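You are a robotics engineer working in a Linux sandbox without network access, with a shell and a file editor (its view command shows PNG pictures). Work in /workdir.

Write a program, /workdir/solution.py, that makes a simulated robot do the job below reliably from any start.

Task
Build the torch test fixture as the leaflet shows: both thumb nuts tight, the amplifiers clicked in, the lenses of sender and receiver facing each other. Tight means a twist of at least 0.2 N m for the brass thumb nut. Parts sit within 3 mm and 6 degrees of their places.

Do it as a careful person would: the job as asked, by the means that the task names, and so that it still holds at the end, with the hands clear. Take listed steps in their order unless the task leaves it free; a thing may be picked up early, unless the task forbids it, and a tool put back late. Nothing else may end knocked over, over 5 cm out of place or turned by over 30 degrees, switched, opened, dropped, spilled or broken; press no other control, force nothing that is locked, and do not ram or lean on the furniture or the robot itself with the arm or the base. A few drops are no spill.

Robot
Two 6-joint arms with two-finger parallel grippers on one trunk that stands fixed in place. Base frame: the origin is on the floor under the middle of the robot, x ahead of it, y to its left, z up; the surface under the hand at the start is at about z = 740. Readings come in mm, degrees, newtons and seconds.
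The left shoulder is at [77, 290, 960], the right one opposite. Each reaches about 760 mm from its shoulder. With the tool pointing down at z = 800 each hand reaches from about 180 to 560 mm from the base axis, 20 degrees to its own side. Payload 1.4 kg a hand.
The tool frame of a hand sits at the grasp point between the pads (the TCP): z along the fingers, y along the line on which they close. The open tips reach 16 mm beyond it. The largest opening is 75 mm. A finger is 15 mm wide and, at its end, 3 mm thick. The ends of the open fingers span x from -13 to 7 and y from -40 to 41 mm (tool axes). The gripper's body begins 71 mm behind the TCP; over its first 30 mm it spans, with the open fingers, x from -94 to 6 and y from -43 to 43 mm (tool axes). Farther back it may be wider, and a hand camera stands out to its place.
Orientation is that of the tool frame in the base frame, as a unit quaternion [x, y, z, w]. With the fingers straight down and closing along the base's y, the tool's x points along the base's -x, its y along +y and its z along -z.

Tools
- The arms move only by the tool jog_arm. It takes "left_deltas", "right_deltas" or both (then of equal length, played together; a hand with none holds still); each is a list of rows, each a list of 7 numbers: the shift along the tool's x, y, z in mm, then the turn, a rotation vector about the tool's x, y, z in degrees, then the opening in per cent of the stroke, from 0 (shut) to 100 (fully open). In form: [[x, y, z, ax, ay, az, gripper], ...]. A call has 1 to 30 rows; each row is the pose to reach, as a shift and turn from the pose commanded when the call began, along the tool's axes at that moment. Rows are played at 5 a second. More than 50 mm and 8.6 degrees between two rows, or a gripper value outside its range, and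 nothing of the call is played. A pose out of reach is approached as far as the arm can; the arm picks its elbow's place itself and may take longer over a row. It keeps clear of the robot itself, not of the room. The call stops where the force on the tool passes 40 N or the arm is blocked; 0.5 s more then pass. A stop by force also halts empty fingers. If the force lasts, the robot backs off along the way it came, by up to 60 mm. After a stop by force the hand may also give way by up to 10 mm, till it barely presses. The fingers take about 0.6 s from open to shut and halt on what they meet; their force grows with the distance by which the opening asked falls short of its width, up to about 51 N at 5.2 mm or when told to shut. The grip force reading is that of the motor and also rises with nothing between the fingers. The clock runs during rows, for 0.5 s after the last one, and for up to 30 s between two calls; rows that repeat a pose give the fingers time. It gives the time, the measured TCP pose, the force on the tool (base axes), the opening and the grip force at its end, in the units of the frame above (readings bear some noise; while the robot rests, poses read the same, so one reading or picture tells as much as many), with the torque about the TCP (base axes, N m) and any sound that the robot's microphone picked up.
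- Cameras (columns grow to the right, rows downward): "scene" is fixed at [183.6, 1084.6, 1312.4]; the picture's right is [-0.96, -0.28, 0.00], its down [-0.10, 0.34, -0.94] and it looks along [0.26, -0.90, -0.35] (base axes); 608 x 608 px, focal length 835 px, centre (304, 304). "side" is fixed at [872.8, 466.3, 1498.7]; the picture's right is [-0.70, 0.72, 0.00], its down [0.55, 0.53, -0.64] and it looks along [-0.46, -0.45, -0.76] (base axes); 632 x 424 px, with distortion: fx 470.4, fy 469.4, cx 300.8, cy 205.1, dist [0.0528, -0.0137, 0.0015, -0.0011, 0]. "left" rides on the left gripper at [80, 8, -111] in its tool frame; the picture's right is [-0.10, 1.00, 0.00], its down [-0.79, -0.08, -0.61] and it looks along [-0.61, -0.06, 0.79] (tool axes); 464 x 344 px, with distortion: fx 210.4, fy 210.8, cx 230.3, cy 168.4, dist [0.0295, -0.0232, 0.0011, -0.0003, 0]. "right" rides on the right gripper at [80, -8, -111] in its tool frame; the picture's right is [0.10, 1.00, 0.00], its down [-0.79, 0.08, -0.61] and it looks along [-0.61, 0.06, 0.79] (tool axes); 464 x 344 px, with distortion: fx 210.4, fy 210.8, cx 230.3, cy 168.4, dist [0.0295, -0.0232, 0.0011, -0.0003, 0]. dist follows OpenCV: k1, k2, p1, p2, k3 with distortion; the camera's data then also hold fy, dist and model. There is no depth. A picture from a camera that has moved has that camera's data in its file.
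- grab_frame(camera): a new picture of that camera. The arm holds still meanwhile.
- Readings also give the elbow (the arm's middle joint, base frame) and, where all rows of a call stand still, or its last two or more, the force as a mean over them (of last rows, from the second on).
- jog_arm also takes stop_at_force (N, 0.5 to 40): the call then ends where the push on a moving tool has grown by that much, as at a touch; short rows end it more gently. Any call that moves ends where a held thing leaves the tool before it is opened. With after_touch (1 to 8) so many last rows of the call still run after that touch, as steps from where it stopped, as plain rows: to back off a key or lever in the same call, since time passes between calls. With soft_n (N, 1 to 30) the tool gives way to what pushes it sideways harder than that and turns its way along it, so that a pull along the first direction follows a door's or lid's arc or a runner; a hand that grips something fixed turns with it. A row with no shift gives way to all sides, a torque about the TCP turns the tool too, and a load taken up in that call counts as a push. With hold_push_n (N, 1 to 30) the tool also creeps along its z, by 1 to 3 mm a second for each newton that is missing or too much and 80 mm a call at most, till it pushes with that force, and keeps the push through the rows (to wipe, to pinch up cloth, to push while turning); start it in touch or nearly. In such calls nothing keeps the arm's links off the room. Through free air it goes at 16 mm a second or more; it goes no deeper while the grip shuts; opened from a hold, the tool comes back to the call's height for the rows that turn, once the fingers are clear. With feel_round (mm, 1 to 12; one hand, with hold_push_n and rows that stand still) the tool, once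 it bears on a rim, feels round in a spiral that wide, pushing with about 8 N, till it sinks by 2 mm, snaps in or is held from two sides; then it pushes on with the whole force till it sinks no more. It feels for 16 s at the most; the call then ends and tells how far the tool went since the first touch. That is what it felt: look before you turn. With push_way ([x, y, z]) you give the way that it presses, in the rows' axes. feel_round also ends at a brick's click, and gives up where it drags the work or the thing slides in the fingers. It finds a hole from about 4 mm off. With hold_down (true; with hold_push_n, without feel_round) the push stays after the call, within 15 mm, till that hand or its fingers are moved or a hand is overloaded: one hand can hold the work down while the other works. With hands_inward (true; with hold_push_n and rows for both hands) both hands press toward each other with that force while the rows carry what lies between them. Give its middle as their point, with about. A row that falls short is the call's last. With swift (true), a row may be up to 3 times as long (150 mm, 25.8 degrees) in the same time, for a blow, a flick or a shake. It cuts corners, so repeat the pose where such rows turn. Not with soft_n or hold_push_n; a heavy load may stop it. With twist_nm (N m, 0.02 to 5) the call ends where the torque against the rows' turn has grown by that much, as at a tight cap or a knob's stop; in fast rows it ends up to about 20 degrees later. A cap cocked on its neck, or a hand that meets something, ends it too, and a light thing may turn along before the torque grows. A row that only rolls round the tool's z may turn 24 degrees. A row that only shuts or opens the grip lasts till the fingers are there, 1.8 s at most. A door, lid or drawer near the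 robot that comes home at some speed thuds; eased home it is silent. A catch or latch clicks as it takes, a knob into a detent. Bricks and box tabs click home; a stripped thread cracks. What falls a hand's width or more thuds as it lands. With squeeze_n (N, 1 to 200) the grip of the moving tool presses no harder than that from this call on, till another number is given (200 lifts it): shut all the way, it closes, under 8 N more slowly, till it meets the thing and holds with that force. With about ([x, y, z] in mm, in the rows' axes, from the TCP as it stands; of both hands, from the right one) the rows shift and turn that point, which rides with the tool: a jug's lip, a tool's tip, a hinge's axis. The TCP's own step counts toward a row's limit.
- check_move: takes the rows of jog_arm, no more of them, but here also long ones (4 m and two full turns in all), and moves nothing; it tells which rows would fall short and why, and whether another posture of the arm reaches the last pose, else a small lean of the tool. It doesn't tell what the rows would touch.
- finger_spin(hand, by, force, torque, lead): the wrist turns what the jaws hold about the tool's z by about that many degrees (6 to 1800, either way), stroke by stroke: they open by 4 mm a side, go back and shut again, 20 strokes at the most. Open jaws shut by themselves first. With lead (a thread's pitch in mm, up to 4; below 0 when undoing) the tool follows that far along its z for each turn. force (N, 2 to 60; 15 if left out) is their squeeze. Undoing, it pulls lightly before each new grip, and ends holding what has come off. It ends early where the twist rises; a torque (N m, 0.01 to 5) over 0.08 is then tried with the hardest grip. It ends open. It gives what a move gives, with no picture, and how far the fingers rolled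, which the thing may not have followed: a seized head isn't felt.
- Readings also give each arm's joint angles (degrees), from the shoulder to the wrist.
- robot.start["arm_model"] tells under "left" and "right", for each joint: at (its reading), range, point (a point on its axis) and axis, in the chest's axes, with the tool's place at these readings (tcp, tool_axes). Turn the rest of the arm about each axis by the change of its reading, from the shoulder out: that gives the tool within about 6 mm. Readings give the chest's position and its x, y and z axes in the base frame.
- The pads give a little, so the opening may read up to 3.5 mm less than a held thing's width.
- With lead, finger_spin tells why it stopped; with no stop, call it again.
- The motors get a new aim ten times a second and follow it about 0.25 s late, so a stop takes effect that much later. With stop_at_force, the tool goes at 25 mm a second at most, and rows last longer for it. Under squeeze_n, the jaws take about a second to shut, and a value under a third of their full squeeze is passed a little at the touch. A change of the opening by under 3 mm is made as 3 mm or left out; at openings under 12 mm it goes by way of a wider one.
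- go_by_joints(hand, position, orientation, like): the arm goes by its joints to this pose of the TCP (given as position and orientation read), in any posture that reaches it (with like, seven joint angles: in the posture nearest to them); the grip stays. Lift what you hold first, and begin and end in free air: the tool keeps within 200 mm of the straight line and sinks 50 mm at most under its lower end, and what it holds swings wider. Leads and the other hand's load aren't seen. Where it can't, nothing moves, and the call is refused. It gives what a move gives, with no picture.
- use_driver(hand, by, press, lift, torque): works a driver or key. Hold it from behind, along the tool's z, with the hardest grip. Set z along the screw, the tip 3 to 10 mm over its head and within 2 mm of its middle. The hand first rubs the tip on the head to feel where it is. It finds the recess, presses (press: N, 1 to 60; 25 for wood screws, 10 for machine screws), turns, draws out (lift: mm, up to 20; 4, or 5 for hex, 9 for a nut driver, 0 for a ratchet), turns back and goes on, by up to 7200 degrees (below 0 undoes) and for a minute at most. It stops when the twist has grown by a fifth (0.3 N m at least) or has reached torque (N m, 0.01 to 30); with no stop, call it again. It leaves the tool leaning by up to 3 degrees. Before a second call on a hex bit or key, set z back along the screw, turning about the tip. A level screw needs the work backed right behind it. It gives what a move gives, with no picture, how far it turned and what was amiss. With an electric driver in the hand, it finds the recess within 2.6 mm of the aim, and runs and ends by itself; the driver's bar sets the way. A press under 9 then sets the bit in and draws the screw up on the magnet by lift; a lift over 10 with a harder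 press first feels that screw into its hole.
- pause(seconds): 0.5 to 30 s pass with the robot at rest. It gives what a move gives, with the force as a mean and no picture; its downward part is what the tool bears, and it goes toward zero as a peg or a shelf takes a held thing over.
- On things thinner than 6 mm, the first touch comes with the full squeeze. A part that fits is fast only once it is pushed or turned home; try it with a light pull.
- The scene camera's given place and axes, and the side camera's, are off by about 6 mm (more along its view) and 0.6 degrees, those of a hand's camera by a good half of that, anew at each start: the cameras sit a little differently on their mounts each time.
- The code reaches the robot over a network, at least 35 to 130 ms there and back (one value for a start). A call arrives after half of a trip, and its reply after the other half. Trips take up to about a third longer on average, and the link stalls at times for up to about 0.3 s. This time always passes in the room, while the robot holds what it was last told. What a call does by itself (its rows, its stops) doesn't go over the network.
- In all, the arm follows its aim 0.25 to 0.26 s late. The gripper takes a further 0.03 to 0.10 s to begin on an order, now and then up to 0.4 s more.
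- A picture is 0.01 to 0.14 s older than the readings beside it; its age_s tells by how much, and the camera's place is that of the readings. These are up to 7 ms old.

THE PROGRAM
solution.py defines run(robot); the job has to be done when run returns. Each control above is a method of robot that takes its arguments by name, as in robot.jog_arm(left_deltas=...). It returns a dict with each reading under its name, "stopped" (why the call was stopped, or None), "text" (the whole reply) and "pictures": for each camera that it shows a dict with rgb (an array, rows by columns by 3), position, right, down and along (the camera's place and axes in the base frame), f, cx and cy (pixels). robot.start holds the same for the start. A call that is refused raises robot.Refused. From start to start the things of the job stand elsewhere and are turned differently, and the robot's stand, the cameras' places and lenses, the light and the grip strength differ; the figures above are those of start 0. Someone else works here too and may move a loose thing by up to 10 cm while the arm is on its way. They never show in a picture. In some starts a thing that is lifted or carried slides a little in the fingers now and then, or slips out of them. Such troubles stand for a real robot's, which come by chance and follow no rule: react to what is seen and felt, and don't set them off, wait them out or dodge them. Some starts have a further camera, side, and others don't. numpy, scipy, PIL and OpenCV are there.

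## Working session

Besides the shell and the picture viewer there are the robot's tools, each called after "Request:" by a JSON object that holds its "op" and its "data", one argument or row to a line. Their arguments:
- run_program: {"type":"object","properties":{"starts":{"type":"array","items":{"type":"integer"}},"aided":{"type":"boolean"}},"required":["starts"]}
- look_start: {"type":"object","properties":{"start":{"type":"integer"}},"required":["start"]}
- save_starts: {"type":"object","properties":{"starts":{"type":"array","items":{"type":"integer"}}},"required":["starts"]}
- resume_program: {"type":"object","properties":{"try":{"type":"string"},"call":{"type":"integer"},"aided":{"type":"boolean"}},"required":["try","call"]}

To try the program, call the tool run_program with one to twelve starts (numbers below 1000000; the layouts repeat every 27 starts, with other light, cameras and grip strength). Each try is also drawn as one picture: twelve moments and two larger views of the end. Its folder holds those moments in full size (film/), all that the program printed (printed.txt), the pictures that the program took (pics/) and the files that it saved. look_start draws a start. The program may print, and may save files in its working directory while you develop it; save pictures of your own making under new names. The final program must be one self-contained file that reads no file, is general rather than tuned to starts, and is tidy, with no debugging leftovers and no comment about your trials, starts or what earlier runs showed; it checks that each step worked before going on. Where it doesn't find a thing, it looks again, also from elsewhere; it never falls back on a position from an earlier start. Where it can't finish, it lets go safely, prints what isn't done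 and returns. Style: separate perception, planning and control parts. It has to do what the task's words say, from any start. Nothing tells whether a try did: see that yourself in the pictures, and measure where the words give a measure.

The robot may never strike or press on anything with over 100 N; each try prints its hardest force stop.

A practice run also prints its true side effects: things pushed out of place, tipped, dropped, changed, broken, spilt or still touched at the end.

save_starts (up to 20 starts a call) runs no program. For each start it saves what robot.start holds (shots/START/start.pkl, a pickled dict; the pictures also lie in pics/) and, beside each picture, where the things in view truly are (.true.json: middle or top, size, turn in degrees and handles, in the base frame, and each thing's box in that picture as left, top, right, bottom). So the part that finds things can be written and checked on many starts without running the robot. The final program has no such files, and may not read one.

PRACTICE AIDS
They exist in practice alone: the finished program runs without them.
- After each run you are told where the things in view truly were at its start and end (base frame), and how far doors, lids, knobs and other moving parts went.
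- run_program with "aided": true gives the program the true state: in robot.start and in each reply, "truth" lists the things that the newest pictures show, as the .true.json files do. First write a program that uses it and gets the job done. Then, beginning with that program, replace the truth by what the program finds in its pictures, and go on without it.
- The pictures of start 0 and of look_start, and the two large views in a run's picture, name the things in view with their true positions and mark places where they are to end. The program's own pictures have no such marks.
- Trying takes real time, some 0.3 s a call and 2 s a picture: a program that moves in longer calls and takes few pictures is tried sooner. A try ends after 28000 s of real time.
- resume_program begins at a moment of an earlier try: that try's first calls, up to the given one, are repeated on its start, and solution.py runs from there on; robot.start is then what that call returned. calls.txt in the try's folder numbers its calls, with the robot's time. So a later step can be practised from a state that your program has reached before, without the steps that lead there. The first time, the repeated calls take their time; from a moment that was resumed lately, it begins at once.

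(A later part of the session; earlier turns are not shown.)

View /workdir/v/t7.png

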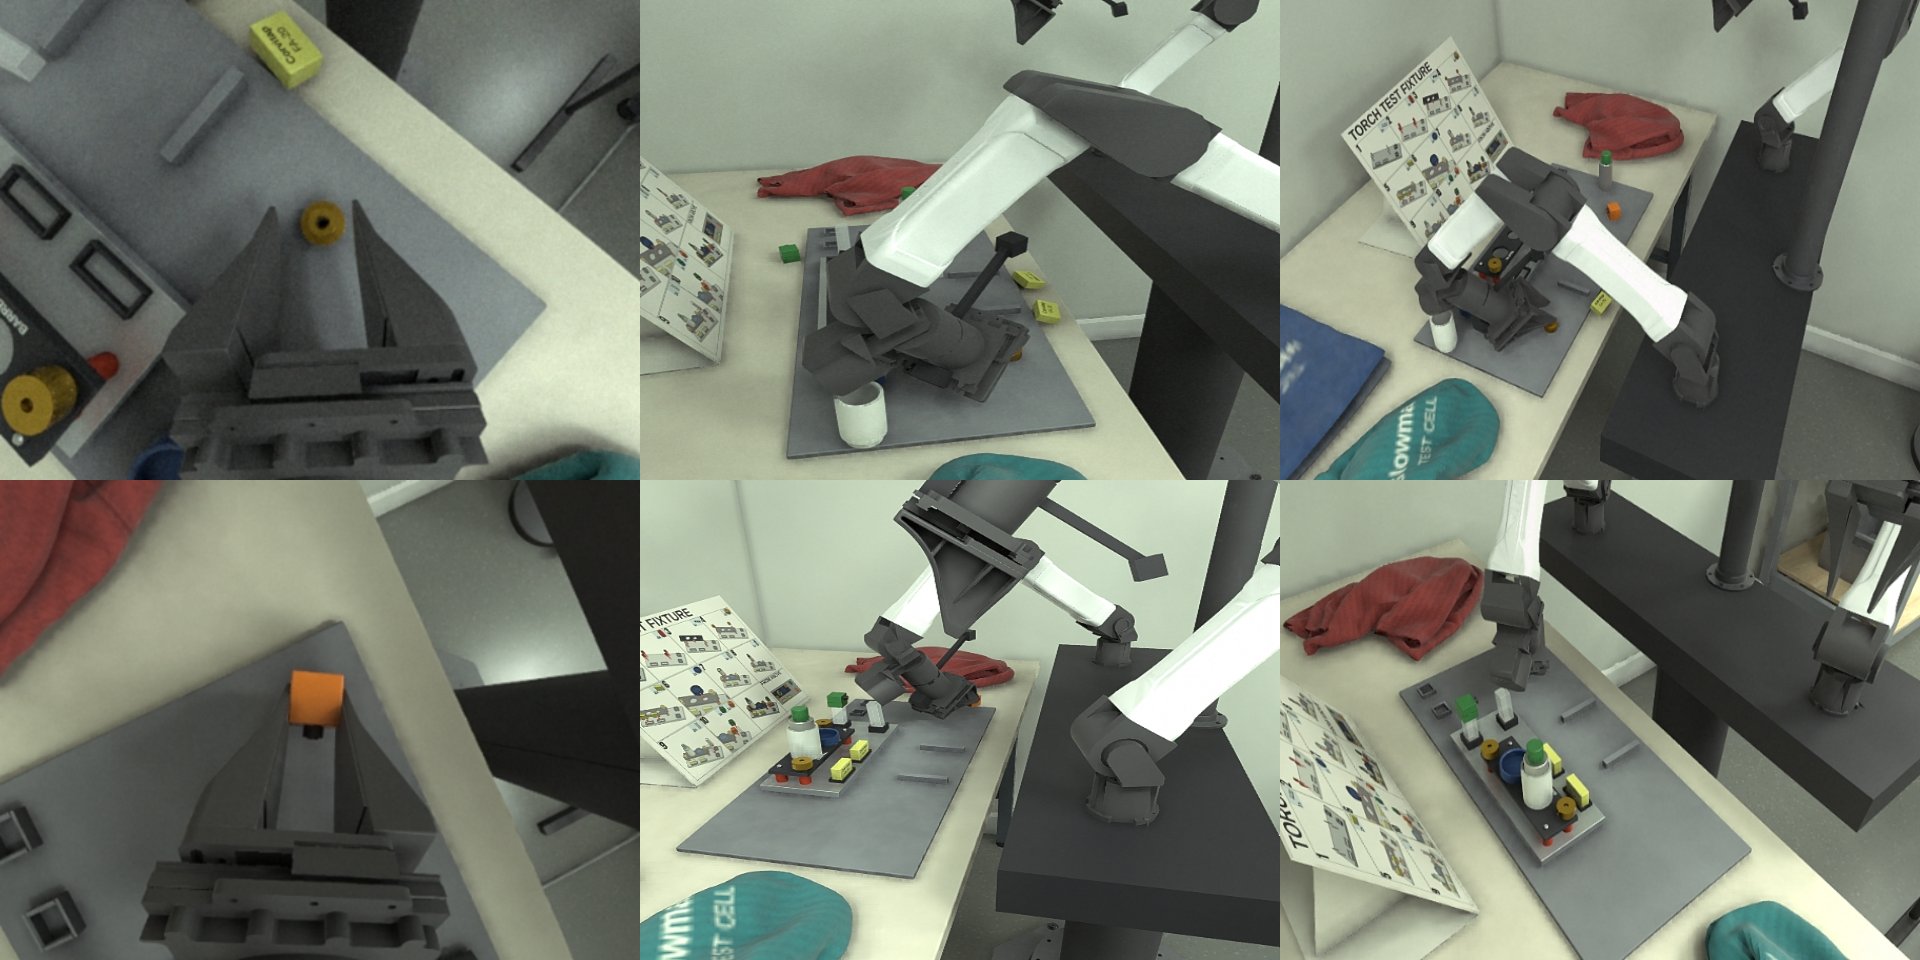

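```bash
cd /workdir; wc -l src/*.py; ls dev runs | head -100; cat src/c_arm.py
```

```text
    12 src/0_head.py
   241 src/a_geometry.py
   181 src/b_things.py
   224 src/c_arm.py
   294 src/d_vision.py
   317 src/e_find.py
   250 src/f_eyes.py
   350 src/g_plan.py
   223 src/h_control.py
   171 src/i_workplace.py
   308 src/j_skills.py
   116 src/k_job.py
  2687 total
dev:
V.pkl
V1.pkl
V11.pkl
V12.pkl
V19.pkl
V2.pkl
V6.pkl
V7.pkl
a1.py
a2.py
a3.py
a4.py
a5.py
a6.py
b1.py
b2.py
b3.py
b4.py
b5.py
b6.py
b7.py
b8.py
ba.py
ba2.py
bel.pkl
bel.py
body.pkl
bodyfit.pkl
built.py
cal1.py
cfg.py
cfg0.py
cm.pkl
cm1.py
cm2.py
cm3.py
cm4.pkl
cm4.py
cm5.py
cm6.py
crops.py
cs.py
d4.py
det.out
det.py
det_0.pkl
det_1.pkl
det_10.pkl
det_11.pkl
det_12.pkl
det_13.pkl
det_14.pkl
det_15.pkl
det_16.pkl
det_17.pkl
det_18.pkl
det_19.pkl
det_2.pkl
det_20.pkl
det_21.pkl
det_22.pkl
det_23.pkl
det_24.pkl
det_25.pkl
det_26.pkl
det_3.pkl
det_4.pkl
det_5.pkl
det_6.pkl
det_7.pkl
det_8.pkl
det_9.pkl
dv.py
e1.py
e2.py
e3.py
e30.py
e31.py
e32.py
e33.py
e4.py
e5.py
e6.py
e7.py
ed.py
ev_held.py
ev_loc.py
fit1.py
fit2.py
geo.py
h0.py
l1.py
l2.py
l3.py
lf_020_start81.pkl
lf_020_start82.pkl
lf_020_start83.pkl
lf_020_start84.pkl
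lf_020_start85.pkl
# ----------------------------------------------------------------------------
# The arm: six joints (yaw, shoulder, elbow, pitch, sway, roll), the same way round for both hands
# ----------------------------------------------------------------------------
HANDS = {"left": 1, "right": -1}
UPPER_ARM, FOREARM, ELBOW_BEND, WRIST_LINK = 264.0, 252.24, 13.76, 74.0
WRIST_TO_TCP = np.array([44.0, 0.0, 166.3])
JOINT_LOW = np.array([-100.0, -60, 24, -84, -84, -114])
JOINT_HIGH = np.array([100.0, 112, 168, 85, 84, 114])
STIFFNESS = np.radians([80.0, 80, 80, 10, 10, 10])
ALL_JOINTS, LIGHT_JOINTS = np.ones(6, bool), np.arange(6) != 2
SHOULDER, WRIST_JOINTS = np.arange(6) == 1, np.arange(6) > 2
DOWN = np.diag([-1.0, 1, -1])


def foot(hand):
    return np.array([60.0, 300.0 * HANDS[hand], 960.0])


def chain(q):
    """A point on each joint's axis, the axes, and the tool's pose, seen from the arm's foot."""
    q = np.asarray(q, float)
    yaw = about(2, q[..., 0])
    shoulder = yaw[..., 0] * 20
    elbow = shoulder + (yaw @ about(1, q[..., 1]))[..., 2] * UPPER_ARM
    pitch_point = elbow + (yaw @ about(1, q[..., 1] + q[..., 2] - ELBOW_BEND))[..., 2] * FOREARM
    pitched = yaw @ about(1, q[..., 1] + q[..., 2] + q[..., 3])
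    wrist = pitch_point + pitched[..., 2] * WRIST_LINK
    tool = pitched @ about(0, q[..., 4]) @ about(2, q[..., 5])
    points = np.stack([0 * wrist, shoulder, elbow, pitch_point, wrist, wrist], -2)
    axes = np.stack([yaw[..., 2], yaw[..., 1], yaw[..., 1], yaw[..., 1], pitched[..., 0], tool[..., 2]], -2)
    return points, axes, pose(wrist + tool @ WRIST_TO_TCP, tool)


def tool_at(q):
    return chain(q)[2]


def joints_for(tool):
    """The posture for each tool pose; a pose that is too far gives a straight elbow."""
    wrist = tool[..., :3, 3] - tool[..., :3, :3] @ WRIST_TO_TCP
    yaw = np.degrees(np.arctan2(wrist[..., 1], wrist[..., 0]))
    m = about(2, -yaw) @ tool[..., :3, :3]
    pitch = np.arctan2(m[..., 0, 2], m[..., 2, 2]) % (2 * np.pi)
    out = np.hypot(wrist[..., 0], wrist[..., 1]) - 20 - WRIST_LINK * np.sin(pitch)
    up = wrist[..., 2] - WRIST_LINK * np.cos(pitch)
    bend = np.arccos(np.clip((out ** 2 + up ** 2 - UPPER_ARM ** 2 - FOREARM ** 2) / (2 * UPPER_ARM * FOREARM), -1, 1))
    shoulder = np.degrees(np.arctan2(out, up) - np.arctan2(FOREARM * np.sin(bend), UPPER_ARM + FOREARM * np.cos(bend)))
    elbow = np.degrees(bend) + ELBOW_BEND
    return np.stack([yaw, shoulder, elbow, np.degrees(pitch) - shoulder - elbow,
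                     np.degrees(np.arcsin(np.clip(-m[..., 1, 2], -1, 1))),
                     np.degrees(np.arctan2(m[..., 1, 0], m[..., 1, 1]))], -1)


def joint_room(q):
    """Degrees left to the nearest joint limit."""
    return np.minimum(q - JOINT_LOW, JOINT_HIGH - q).min(-1)


def jacobian(q, point=None):
    """Shift of a point on the tool (mm) and turn of the tool (degrees) for a degree of each joint."""
    points, axes, tool = chain(q)
    point = tool[:3, 3] if point is None else point
    return np.c_[np.radians(np.cross(axes, point - points)), axes].T


def weight_torque(q):
    """The torque of the arm's own weight on each joint, roughly (N m)."""
    points, axes, tool = chain(q)
    centres = np.concatenate([(points[..., :4, :] + points[..., 1:5, :]) / 2,
                              apply(tool, np.array([(0, 0, 20), (3, 0, 70)]) - WRIST_TO_TCP)], -2)
    carried = np.triu(np.tile([0, 1.47, 0.98, 0.47, 0.4, 0.6], (6, 1)))
    levers = carried @ centres - carried.sum(1)[:, None] * points
    return np.sum(np.cross(levers, -0.00981 * EZ) * axes, -1)


def read_joints(hand, reply):
    """The posture from all readings of a reply together, finer than the joint readings alone."""
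    angles, side = reply[hand + "_joint angles"], -HANDS[hand]
    q = np.array([side * angles[0], angles[1], angles[3], angles[4], side * (angles[5] - 90), side * angles[6]])
    points, _, tool = chain(q)
    read = pose(reply[hand + "_position"] - foot(hand), Rotation.from_quat(reply[hand + "_orientation"]).as_matrix())
    elbow = jacobian(q, points[2])[:3] * [1, 1, 0, 0, 0, 0]
    rows = np.r_[np.eye(6) / 0.04, jacobian(q) / np.repeat([0.12, 0.06], 3)[:, None], elbow / 0.3]
    errors = np.r_[np.zeros(6), twist_between(tool, read) / np.repeat([0.12, 0.06], 3),
                   (reply[hand + "_elbow"] - foot(hand) - points[2]) / 0.3]
    return q + np.linalg.lstsq(rows, errors, rcond=None)[0]


def finger_balls(profile, across):
    """Balls (x, y, z, radius) that fill a finger whose pad lies in y = 0, from rows of level, back and thickness."""
    levels, backs, thicknesses = np.array(profile).T
    balls = []
    for z in (14.7, 11, 7, 2, -4, -11, -20, -31, -44, -58):
        radius, back = np.interp(z, levels, thicknesses) / 2, np.interp(z, levels, backs)
        balls += [(x, radius, z, radius) for x in np.linspace(back + radius, 6.3 - radius, across)]
    return np.array(balls)


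FINGER = finger_balls([(-58, -86, 23), (16, -8, 3)], 6)  # with the hollow behind its curved back
FINGERTIP = finger_balls([(-30, -26, 15), (-15, -17, 9), (0, -12, 5), (16, -8, 3)], 4)[:28]  # as it looks
PALM = np.array([(x, y, -73, 6) for x in (-88, 0) for y in (-38, -19, 0, 19, 38)]
                + [(x, y, -85, 17) for x in (-77, -44, -11) for y in (-27, 27)]
                + [(-44, 0, -112, 42), (-44, 0, -160, 42)], float)
CAMERA_ARM = np.array([(80, 8, -111, 18), (54, 6, -120, 9), (32, 4, -124, 9), (12, 2, -128, 9)], float)
RADII = np.r_[FINGER, FINGER, PALM, CAMERA_ARM][:, 3]
FINGERS = np.arange(len(RADII)) < 2 * len(FINGER)
PIECES = np.repeat(range(4), [len(FINGER), len(FINGER), len(PALM), len(CAMERA_ARM)])


def gripper_balls(hand, opening):
    """The centres, in the tool's frame, of the balls that stand for the gripper at each opening."""
    centres = np.r_[FINGER, FINGER * (1, -1, 1, 1), PALM, CAMERA_ARM * (1, HANDS[hand], 1, 1)][:, :3]
    return centres + np.multiply.outer(np.asarray(opening) / 2, np.outer(np.array([1, -1, 0, 0])[PIECES], EY))


def ball_gaps(hand, tools, openings, scene, enough=12.0):
    """The room between the scene and each ball of the gripper at each pose, as far as it is less than enough."""
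    centres, gaps = apply(tools, gripper_balls(hand, openings)), np.empty((len(tools), len(RADII)))
    for balls in (RADII < 20, RADII >= 20):
        gaps[:, balls] = scene.distance(centres[:, balls], enough + RADII[balls].max()) - RADII[balls]
    return np.minimum(gaps, enough)


BODY_ROOM, UPPER_ARM_RADIUS, WRIST_RADIUS = 4.0, 44.0, 45.0
HALF_HULL = np.array([(1, -1, 11, 10, 1), (-8, -3, -16, 21, 1), (-43, -5, -56, 35, 1), (-81, 12, -62, 19.5, 1),
                      (-3, 15, -60, 15.5, 1), (1, 13, -38, 10, 1), (-70, 15, -85, 29, 0), (-10, 23, -85, 16, 0)])
HULL = np.r_[HALF_HULL, HALF_HULL * (1, -1, 1, 1, -1),  # balls as x, y, z, radius, and the finger that they move with
             [(-44, 0, -133, 34, 0), (-44, 0, -172, 34, 0), (84, 9, -122, 19, 0), (54, 0, -129, 4, 0),
              (88, 0, -106, 3, 0)]]


def body_room(hand, postures, opening):
    """The room between a hand and the robot's stand or upper arm, as the robot reckons it to keep clear of itself."""
    points, _, tools = chain(postures)
    balls = (HULL[:, :3] + np.multiply.outer(np.asarray(opening) / 2, np.outer(HULL[:, 4], EY))) * (1, HANDS[hand], 1)
    centres = np.concatenate([apply(tools, balls), points[:, 3:4]], 1)
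    along, offsets = unit(points[:, 2:3] - points[:, 1:2]), centres - points[:, 1:2]
    offsets = offsets - along * np.clip(np.sum(offsets * along, -1, keepdims=True), 0, UPPER_ARM)
    gaps = np.minimum(ROBOT_STAND.distance(centres + foot(hand), 80.0),
                      np.linalg.norm(offsets, axis=-1) - UPPER_ARM_RADIUS)
    return np.minimum((gaps - np.r_[HULL[:, 3], WRIST_RADIUS]).min(1), 32)


def drag(q):
    """The degrees by which each joint trails its aim through friction."""
    return np.array([0.35, 0.35, 0.5, 0.7, 0.85, 0.82]) + np.abs(weight_torque(q)) * (0, 0.11, 0.08, 0.5, 0, 0)


class Calibration:
    """Where a hand truly is in the fixture's frame, learnt from the places at which its camera was seen to stand."""

    OFFSET, FLEX, PLAY, STAND, MOUNT = (slice(6 * i, 6 * i + 6) for i in range(5))
    SPREAD = np.r_[[2.2] * 6, 1e-3, 0.08, 0.12, 0.4, 0.4, 1e-3, 0.15, 0.04, 0.04, 0.04, 0.1, 0.1,
                   15, 15, 5, 0.3, 0.3, 1.0, 2.5, 2.5, 2.5, 0.3, 0.3, 0.3]
    WANDER = np.array([0.12, 0.07, 0.07, 0.12, 0.12, 0.12])

    def __init__(self, stand, mount):
        self.first_stand, self.first_mount = stand, mount
        self.camera_in_tool = mount
        self.values, self.covariance = np.zeros(30), np.diag(self.SPREAD ** 2)
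        self.records, self.drift, self.anchor = [], np.zeros(6), np.zeros(6)

    @property
    def stand(self):
        return nudged(self.first_stand, self.values[self.STAND])

    @property
    def mount(self):
        return nudged(self.first_mount, self.values[self.MOUNT])

    def bend(self, torque, heading):
        return self.values[self.OFFSET] + self.values[self.FLEX] * torque + self.values[self.PLAY] * heading

    def modelled_camera(self, q, torque, heading):
        return self.stand @ tool_at(q + self.bend(torque, heading)) @ self.mount

    def camera(self, q, heading):
        nearness = np.exp(-np.sum((q - self.anchor) ** 2, -1, keepdims=True) / 25 ** 2)
        return nudged(self.modelled_camera(q, weight_torque(q), heading), self.drift * nearness)

    def tool(self, q, heading):
        return self.camera(q, heading) @ inverse(self.camera_in_tool)

    def jacobian(self, q, point):
        """The twist about a point of the fixture's frame for a degree of each joint."""
        stand = self.stand
        return np.kron(np.eye(2), stand[:3, :3]) @ jacobian(q + self.values[self.OFFSET], apply(inverse(stand), point))

    def rough_joints(self, tools):
        return joints_for(inverse(self.stand) @ tools) - self.bend(np.array([0, 8, 5, 0.5, 0, 0]), 0)

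    def joints(self, tool, heading):
        q = self.rough_joints(tool)
        for _ in range(3):
            q = q + self.rough_joints(tool) - self.rough_joints(self.tool(q, heading))
        return q

    def sensitivity(self, q, heading):
        """How the camera's pose changes with each value, and the doubt that no value explains."""
        camera = self.camera(q, heading)
        joints = self.jacobian(q, camera[:3, 3])
        slopes = np.c_[joints, joints * weight_torque(q), joints * heading,
                       carry_over(camera[:3, 3] - self.stand[:3, 3]),
                       np.kron(np.eye(2), (camera @ inverse(self.mount))[:3, :3])]
        return slopes, joints * self.WANDER ** 2 @ joints.T + doubt_of(0.3, 0.05)

    def doubt(self, q, heading):
        slopes, floor = self.sensitivity(q, heading)
        return slopes @ self.covariance @ slopes.T + floor

    def learn(self, q, heading, fit):
        slopes, floor = self.sensitivity(q, heading)
        weight = np.linalg.solve(np.eye(6) + fit.information @ floor, fit.information)
        self.records.append((q, weight_torque(q), heading, fit.pose, weight, slopes))
        postures, torques, headings, seen, weights, slopes = map(np.array, zip(*self.records))
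        for _ in range(4):
            errors = twist_between(self.modelled_camera(postures, torques, headings), seen)
            misfit = np.einsum("ni,nij,nj->n", errors, weights, errors)
            trusted = weights / (1 + misfit / max(15.0, 3 * np.median(misfit)))[:, None, None]
            weighted = np.einsum("nij,nik->njk", slopes, trusted)
            self.covariance = np.linalg.inv(np.einsum("njk,nkl->jl", weighted, slopes) + np.diag(self.SPREAD ** -2.0))
            self.values = self.values + self.covariance @ (
                np.einsum("njk,nk->j", weighted, errors) - self.values / self.SPREAD ** 2)
        self.drift, self.anchor = twist_between(self.modelled_camera(q, torques[-1], heading), fit.pose), q
```

```bash
cd /workdir; cat src/g_plan.py
```

```text
# ----------------------------------------------------------------------------
# Planning: grasps, regrasps and ways through the air
# ----------------------------------------------------------------------------
FINGER_ROOM, TIP_TOUCH, HOVER, STAND_OFF = 12.0, 1.5, 30.0, 6.0
MOVE_COST, HARD_GRASP = 1.5, 1.6
TALLEST_LOOSE = 845.0
DETOURS = ((0, 0), (20, 0), (40, 0), (65, 0), (95, 0), (110, 60), (20, 90), (160, 40), (200, 110), (50, 180),
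           (0, 260), (130, 260))  # how far a way rises, and how far it draws in toward the arm's foot
CORNERS = np.r_[[0, 5, 54, 59], len(FINGER) + np.array([0, 5, 54, 59]), 2 * len(FINGER) + np.array([0, 4, 5, 9, 18])]


def tilt_of(tools):
    return angle_between(tools[..., :3, 2], -EZ)


def way_out(tools):
    """The steepest direction in which open fingers slide off a part."""
    return unit(EZ - tools[..., :3, 1] * tools[..., 2:3, 1])


def stretch(q):
    """How nearly the elbow is straight, from 0 to 1; a stretched arm is hard to steer."""
    reach_left = UPPER_ARM * FOREARM / (UPPER_ARM + FOREARM) * (1 - np.cos(np.radians(q[..., 2] - ELBOW_BEND)))
    return np.exp(-reach_left / 13)


def posture_costs(arm, tools):
    """How awkward each tool pose is for an arm: inf where it is out of reach."""
    q = arm.calibration.rough_joints(tools)
    room = np.minimum(joint_room(q), joint_room(arm.calibration.rough_joints(shifted(tools, HOVER * EZ))) + 2)
    cost = (0.5 * (tilt_of(tools) / 45) ** 2 + 0.6 * np.clip(1 - room / 16, 0, 1) ** 2 + 0.1 * (q[..., 5] / 100) ** 2
            + 1.3 * stretch(q) + arm.wariness(q))
    return np.where(room > 2.5, cost, np.inf)


@dataclass(eq=False)
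class Spot:
    """A pose of a part, with the cost of holding it there by each hand, symmetry and grasp."""
    pose: np.ndarray
    costs: np.ndarray
    checked: bool = False


class GraspPlanner:
    """Finds the cheapest chain of grasps that takes a part to a seat, by way of rests on the mat if need be.

    If a hand holds the part, its grasp comes first among all, and is allowed a tighter fit."""

    def __init__(self, arms, bench, part, last_resorts=False, wider=0.0):
        self.arms, self.bench, self.kind = arms, bench, part.kind
        usable = (self.kind.penalties < LAST_RESORT) | last_resorts
        self.grasps, self.penalties = self.kind.grasps[usable], self.kind.penalties[usable]
        self.widths, self.allowances = self.kind.widths[usable], np.zeros(usable.sum())
        for arm in arms:
            if arm.held is part:
                self.grasps, self.penalties = np.r_[[inverse(arm.in_hand)], self.grasps], np.r_[0, self.penalties]
                self.widths, self.allowances = np.r_[arm.opening - 3, self.widths], np.r_[2.0, self.allowances]
        self.openings, scene = np.minimum(self.widths + FINGER_ROOM + wider, 74), bench.shape(part)
        is_floor = np.isin(scene.material, (MATERIAL["table"], MATERIAL["mat"]))
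        self.floor, self.things = scene[is_floor], scene[~is_floor]

    def tools(self, place):
        """The tool poses for each symmetry and grasp."""
        return place @ self.kind.symmetries[:, None] @ self.grasps

    def best_tool(self, spot, hand, grasp):
        return self.tools(spot.pose)[np.argmin(spot.costs[hand, :, grasp]), grasp]

    def spot(self, place, floor=TABLE_TOP):
        """Rates all grasps at a pose by reach, by their height over a level floor and by how the weight twists them."""
        tools = self.tools(place)
        costs = np.full((len(self.arms),) + tools.shape[:2], np.inf, np.float32)
        symmetry, grasp = np.nonzero(tools[..., 2, 2] < -0.42)
        balls = apply(tools[symmetry, grasp], gripper_balls("left", self.openings)[:, CORNERS][grasp])
        gaps = balls[..., 2] - RADII[CORNERS] - floor - np.where(FINGERS[CORNERS], -TIP_TOUCH, 3)
        clear = gaps.min(1, initial=50) + self.allowances[grasp] > 0
        symmetry, grasp = symmetry[clear], grasp[clear]
        held = tools[symmetry, grasp]
        levers = np.sum(np.cross(place[:3, 3] - (held @ pose(PAD_CENTRE))[:, :3, 3], EZ) * held[:, :3, 1], 1)
        for cost, arm in zip(costs, self.arms):
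            cost[symmetry, grasp] = (posture_costs(arm, held) + self.penalties[grasp] / 2
                                     + (levers * self.kind.weight / 70) ** 2)
        return Spot(place, costs)

    def check(self, spot):
        """Adds what the things round a spot cost to its grasps."""
        for cost, arm in zip(spot.costs, self.arms):
            symmetry, grasp = np.nonzero(np.isfinite(cost))
            tools, openings = self.tools(spot.pose)[symmetry, grasp], self.openings[grasp]
            floor = ball_gaps(arm.hand, tools, openings, self.floor) - np.where(FINGERS, -TIP_TOUCH, 4)
            things = ball_gaps(arm.hand, tools, openings, self.things, 16.0) - np.where(FINGERS, 0.5, 4)
            aslant = (np.abs(tools[:, 2, 1]) > 0.15) & (things.min(1, initial=50) > -2)
            leaving = shifted(tools[aslant], 20 * way_out(tools[aslant]))
            things[aslant] = np.minimum(things[aslant], ball_gaps(arm.hand, leaving, openings[aslant], self.things))
            own = np.min([body_room(arm.hand, arm.calibration.rough_joints(shifted(tools, height * way_out(tools))),
                                    openings) for height in (0, 18, 36)], 0) - 1.5 * BODY_ROOM
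            shut = ball_gaps(arm.hand, tools, self.widths[grasp], self.things, 3.0).min(1, initial=50) - 0.5
            floor, things = floor.min(1, initial=50), np.minimum(things.min(1, initial=50), own)
            tightness = 0.8 * np.exp(-np.maximum(floor, 0) / 1.5) + 1.2 * np.exp(-np.maximum(things, 0) / 3)
            fits = np.min([floor, things, shut], 0) + self.allowances[grasp] > 0
            cost[symmetry, grasp] += np.where(fits, tightness, np.inf)
        spot.checked = True

    def rests(self):
        """Spots on clear stretches of the mat, for each way up and heading of the part; the plate has its cradles."""
        if self.kind is PLATE and self.things.distance(apply(PLATE_ON_CRADLES, PLATE.skin)).min() > -1:
            return [self.spot(place) for place in PLATE_ON_CRADLES @ turns(2)]
        points = np.mgrid[-170:51:20, -260:261:20, MAT_TOP + 12:MAT_TOP + 13].reshape(3, -1).T
        room, spots = self.things.distance(points, 90.0), []
        merit = np.where(room > np.linalg.norm(self.kind.skin[:, :2], axis=1).max() + 14, room, -np.inf)
        between = np.mean([arm.calibration.stand[:3, 3] for arm in self.arms], 0) + 340 * EX
        merit = merit - 0.15 * np.linalg.norm((points - between)[:, :2], axis=1)
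        for _ in range(4):
            point = points[np.argmax(merit)]
            if not np.isfinite(merit.max()):
                break
            merit[np.linalg.norm(points - point, axis=1) < 85] = -np.inf
            for rest in self.kind.rests:
                upright = abs(rest[2, 2]) > 0.9
                height = MAT_TOP - self.kind.shape.at(pose(rotation=rest)).lowest()
                for yaw in [0] if upright and self.kind.is_round else range(0, 360, 20):
                    place = pose((*point[:2], height), about(2, yaw) @ rest)
                    if self.things.distance(apply(place, self.kind.skin)).min() > 8:
                        spots.append(self.spot(place, MAT_TOP))
                        spots[-1].costs += 0.4 * (self.kind.is_round and not upright)
        return spots

    def chain(self, start, spots):
        """The cheapest way from a start on to spots[0], as (cost, [(hand, grasp, spot)])."""
        while True:
            costs = np.array([spot.costs.min(1).ravel() for spot in spots])
            to_go, following = costs[0] + MOVE_COST, np.zeros(costs.shape[1], int)
            for _ in range(3):
                via = costs + (costs + to_go).min(1)[:, None] + MOVE_COST
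                following, to_go = np.where(via.min(0) < to_go, via.argmin(0), following), np.minimum(to_go, via.min(0))
            here, moves = start.costs.min(1).ravel(), []
            total = np.min(here + to_go)
            if not np.isfinite(total):
                return total, []
            while not moves or moves[-1][2] is not spots[0]:
                held = np.argmin(here + to_go)
                moves.append((*divmod(held, len(self.grasps)), spots[following[held]]))
                here = costs[following[held]]
            unchecked = {spot for spot in [start] + [move[2] for move in moves] if not spot.checked}
            if not unchecked:
                return total, moves
            for spot in unchecked:
                self.check(spot)

    def route(self, start, seat):
        """The cost and the moves from a start to a seat, and the seat's spot."""
        goal = self.spot(self.bench.goal(seat))
        entries = self.tools(shifted(goal.pose, (seat.travel + STAND_OFF) * EZ))
        for costs, arm in zip(goal.costs, self.arms):
            q = arm.calibration.rough_joints(entries)
            costs += np.where(joint_room(q) > 2.5, 2 * stretch(q), np.inf)
            costs += np.maximum(tilt_of(entries) - seat.steepest, 0) / 4
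        cost, moves = self.chain(start, [goal])
        if cost > 2 * MOVE_COST + 1:
            cost, moves = self.chain(start, [goal] + self.rests())
        return cost, moves, goal


@dataclass
class Pick:
    """The first grasp of a part on the way to its seat, and the cost of the whole way.

    A grasp may be askew by an angle about the upright: the part then turns as the fingers close on it."""
    cost: float
    arm: object
    tool: np.ndarray
    width: float
    opening: float
    skew: float


def plan_pick(arms, bench, part, seat):
    """The best pick of a part for a seat; None if there is none. Rougher grasps are tried where all others are hard."""
    best = None
    for last_resorts, skew in ((False, 0), (True, 0), (True, 13), (True, -13), (True, 26), (True, -26)):
        planner = GraspPlanner(arms, bench, part, last_resorts, 0.4 * abs(skew))
        start = planner.spot(nudged(part.pose, np.r_[np.zeros(5), skew]))
        planner.check(start)
        if not np.isfinite(start.costs.min()):
            continue
        cost, moves, _ = planner.route(start, seat)
        cost += abs(skew) / 20
        if moves and (best is None or cost < best.cost):
            hand, grasp, _ = moves[0]
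            best = Pick(cost, arms[hand], planner.best_tool(start, hand, grasp), planner.widths[grasp],
                        planner.openings[grasp], skew)
        if best and start.costs.min() < HARD_GRASP:
            break
    return best


def grasp_cost(arms, bench, part, without=(), filled=()):
    """How hard the easiest grasp of a part would be without some other parts, or with some seats filled."""
    bench = copy.copy(bench)
    bench.parts = [other for other in bench.parts if other not in without]
    bench.obstacles = bench.obstacles + [seat.kind.shape.at(bench.goal(seat)) for seat in filled]
    planner = GraspPlanner(arms, bench, part, last_resorts=True)
    spot = planner.spot(part.pose)
    planner.check(spot)
    return np.min(spot.costs + (planner.penalties >= LAST_RESORT))


def plan_early_picks(arms, bench, seats):
    """The parts that are to be brought out first, since the growing fixture would hem them in."""
    kinds = [seat.kind for seat in seats]
    return [part for part in bench.loose() if grasp_cost(arms, bench, part, filled=seats[:kinds.index(part.kind)])
            > max(HARD_GRASP, grasp_cost(arms, bench, part) + 0.6)]


def plan_clearing(arms, bench, part):
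    """The first of the loose neighbours that are better moved before a part is taken up; None if there is none."""
    cost = grasp_cost(arms, bench, part)
    efforts = {other: grasp_cost(arms, bench, other) for other in bench.loose()
               if cost > HARD_GRASP and 0 < np.linalg.norm(other.position - part.position) < 130}
    for count in (1, 2, 3):
        groups = list(itertools.combinations(sorted(efforts, key=efforts.get), count))
        costs = [grasp_cost(arms, bench, part, group) + efforts[group[0]] + 0.3 * count for group in groups]
        if costs and min(costs) < cost:
            return groups[np.argmin(costs)][0]
    return None


def plan_place(arms, bench, arm, seat):
    """The pose to take a held part to next, and whether that is its seat; None if there is no way on."""
    for last_resorts in (False, True):
        planner = GraspPlanner(arms, bench, arm.held, last_resorts)
        start = Spot(None, np.full((len(arms), 1, len(planner.grasps)), np.inf), checked=True)
        start.costs[arms.index(arm), 0, 0] = 0
        _, moves, goal = planner.route(start, seat)
        if moves:
            hand, grasp, spot = moves[0]
            return planner.best_tool(spot, hand, grasp) @ arm.in_hand, spot is goal
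    return None


def plan_rest(bench, arm):
    """A pose on the mat in which the held part can be left; None if there is none."""
    planner = GraspPlanner([arm], bench, arm.held)
    for spot in sorted(planner.rests(), key=lambda spot: spot.costs[0, :, 0].min())[:20]:
        planner.check(spot)
        if np.isfinite(spot.costs[0, :, 0].min()):
            return planner.best_tool(spot, 0, 0) @ arm.in_hand
    return None


def plan_stroke(arms, bench, nut):
    """The arm, its first pose about the nut's middle, and the sweep of the longest easy stroke clockwise."""
    planner, best = GraspPlanner(arms, bench, nut), (0, None)
    spot = planner.spot(pose(nut.position))
    planner.check(spot)
    for arm, costs in zip(arms, spot.costs):
        for length in range(2, 14):
            stretches = np.mean([np.roll(costs, k, 0) for k in range(length + 1)], 0)
            first = np.unravel_index(np.argmin(stretches), stretches.shape)
            merit = np.log(length) + 3 - stretches[first]
            if merit > best[0]:
                grasp = shifted(planner.tools(spot.pose)[first], -nut.position)
                best = merit, (arm, grasp, length * 360 / len(NUT.symmetries))
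    return best[1]


def easing(steps):
    """Shares of a way, one a row, that speed up and slow down smoothly and take about so many rows at top speed."""
    count = int(steps) + 2
    speed = np.minimum(np.minimum(np.arange(count) + 0.5, count - np.arange(count) - 0.7), 1.5)
    return np.cumsum(speed) / speed.sum()


def eased(start, end, step):
    """Postures from start to end, one a row; step is the top speed in mm."""
    tools = tool_at(np.linspace(start, end, 5))
    twists = twist_between(tools[:-1], tools[1:])
    length = max(np.linalg.norm(twists[:, :3], axis=1).sum(), 5.5 * np.linalg.norm(twists[:, 3:], axis=1).sum())
    return start + np.outer(easing(length / step), end - start)


def way_room(arm, postures, scene, opening=None):
    """The least room between the scene and the gripper, with what it holds, at each posture."""
    tools = arm.calibration.tool(postures, 0)
    room = np.minimum(ball_gaps(arm.hand, tools, np.full(len(tools), opening or arm.opening), scene, 32.0).min(1),
                      1.5 * body_room(arm.hand, postures, opening or arm.opening))
    if arm.held:
        room = np.minimum(room, scene.distance(apply(tools @ arm.in_hand, arm.held.kind.skin)).min(1))
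    return room


def plan_hover(arm, tool, scene, opening=None, least=20):
    """The posture least far off a tool pose that gives the hand room, if it can be with the elbow as at that pose."""
    final, postures = arm.calibration.joints(tool, 0), []
    for height in range(least, least + 111, 8):
        target = shifted(tool, height * EZ + (0 if arm.held else min(height, 30) * (way_out(tool) - EZ)))
        q = arm.posture_for(target, free=LIGHT_JOINTS, weights=(1, 1, 1, 0.1, 0.1, 0.1), start=final)
        if np.linalg.norm(twist_between(arm.calibration.tool(q, 0), target)) > 3.5:
            q = arm.posture_for(target, start=final)
        postures.append((way_room(arm, q[None], scene, opening)[0] - 0.04 * height, q))
        if postures[-1][0] > 11:
            break
    return max(postures, key=lambda posture: posture[0])[1]


def plan_way(arm, goal, scene, opening=None):
    """Corner postures for a way to a goal posture that keeps clear of the scene; None if there is none.

    On a long way, an empty hand passes over all that may stand loose on the table."""
    ends, best = np.array([arm.q, goal]), (-np.inf, None)
    opening, end_tools = max(opening or 0, arm.opening), tool_at(ends)
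    end_room, levels = way_room(arm, ends, scene, opening) - 1, end_tools[:, 2, 3]
    is_long = np.linalg.norm(np.diff(end_tools[:, :2, 3], axis=0)) > 60 and not arm.held
    lowest = max(levels.min(), (TALLEST_LOOSE + 25 - arm.calibration.stand[2, 3]) if is_long else -np.inf)
    outward = end_tools[:, :3, 3] * (1, 1, 0)
    for rise, pull in DETOURS:
        pulls = np.clip(np.linalg.norm(outward, axis=1, keepdims=True) - 240, 0, pull)
        tools = shifted(end_tools, np.outer(np.maximum(lowest + rise - levels, 0), EZ) - pulls * unit(outward))
        corners = np.array([ends[0], *np.clip(joints_for(tools), JOINT_LOW, JOINT_HIGH), goal])
        postures = np.concatenate([eased(a, b, 9.0) for a, b in zip(corners, corners[1:])])
        away = np.linalg.norm((tool_at(postures)[:, None, :2, 3] - end_tools[:, :2, 3]), axis=2)
        wanted = np.minimum(28, (np.minimum(end_room, 14) + 0.5 * away).min(1))
        room = way_room(arm, postures, scene, opening)
        if np.min(room - wanted) > best[0] and room.min() > min(end_room.min() - 2, 6):
            best = np.min(room - wanted), corners[1:]
        if best[0] > 0:
            break
    return best[1]


def plan_view(arm, point, distance, scene, keep_out, earlier=()):
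    """The cost and posture of a clear look at a point, unlike the earlier directions of view; None if there is none."""
    bearing = point - arm.calibration.stand[:3, 3]
    yaw, tilt, farther = np.mgrid[-105:106:15, -40:51:10, 1:2.3:0.2].reshape(3, -1)
    rotations = about(2, np.degrees(np.arctan2(bearing[1], bearing[0])) + yaw) @ about(1, -tilt) @ DOWN
    mount = arm.calibration.camera_in_tool
    sights = rotations @ mount[:3, :3] @ unit((0, -0.38, 1))
    tools = pose(point - sights * distance * farther[:, None] - rotations @ mount[:3, 3], rotations)
    postures, eyes = arm.calibration.rough_joints(tools), apply(tools, mount[None, :3, 3])[:, 0]
    lines = point + (eyes - point)[:, None] * np.linspace(0.25, 1, 12)[:, None]
    good = np.flatnonzero((joint_room(postures) > 6) & (scene.distance(lines).min(1) > 8))
    good = good[way_room(arm, postures[good], keep_out) > 15] if len(good) else good
    if not len(good):
        return np.inf, None
    costs = 3 * (farther - 1) + ((angle_between(sights, -EZ) - 35) / 35) ** 2 + np.abs(postures - arm.q).max(1) / 300
    costs += 2 * arm.wariness(postures)
    for sight in earlier:
        costs += 1.5 * np.exp(-(angle_between(sights, sight) / 30) ** 2)
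    best = good[np.argmin(costs[good])]
    return costs[best], postures[best]
```

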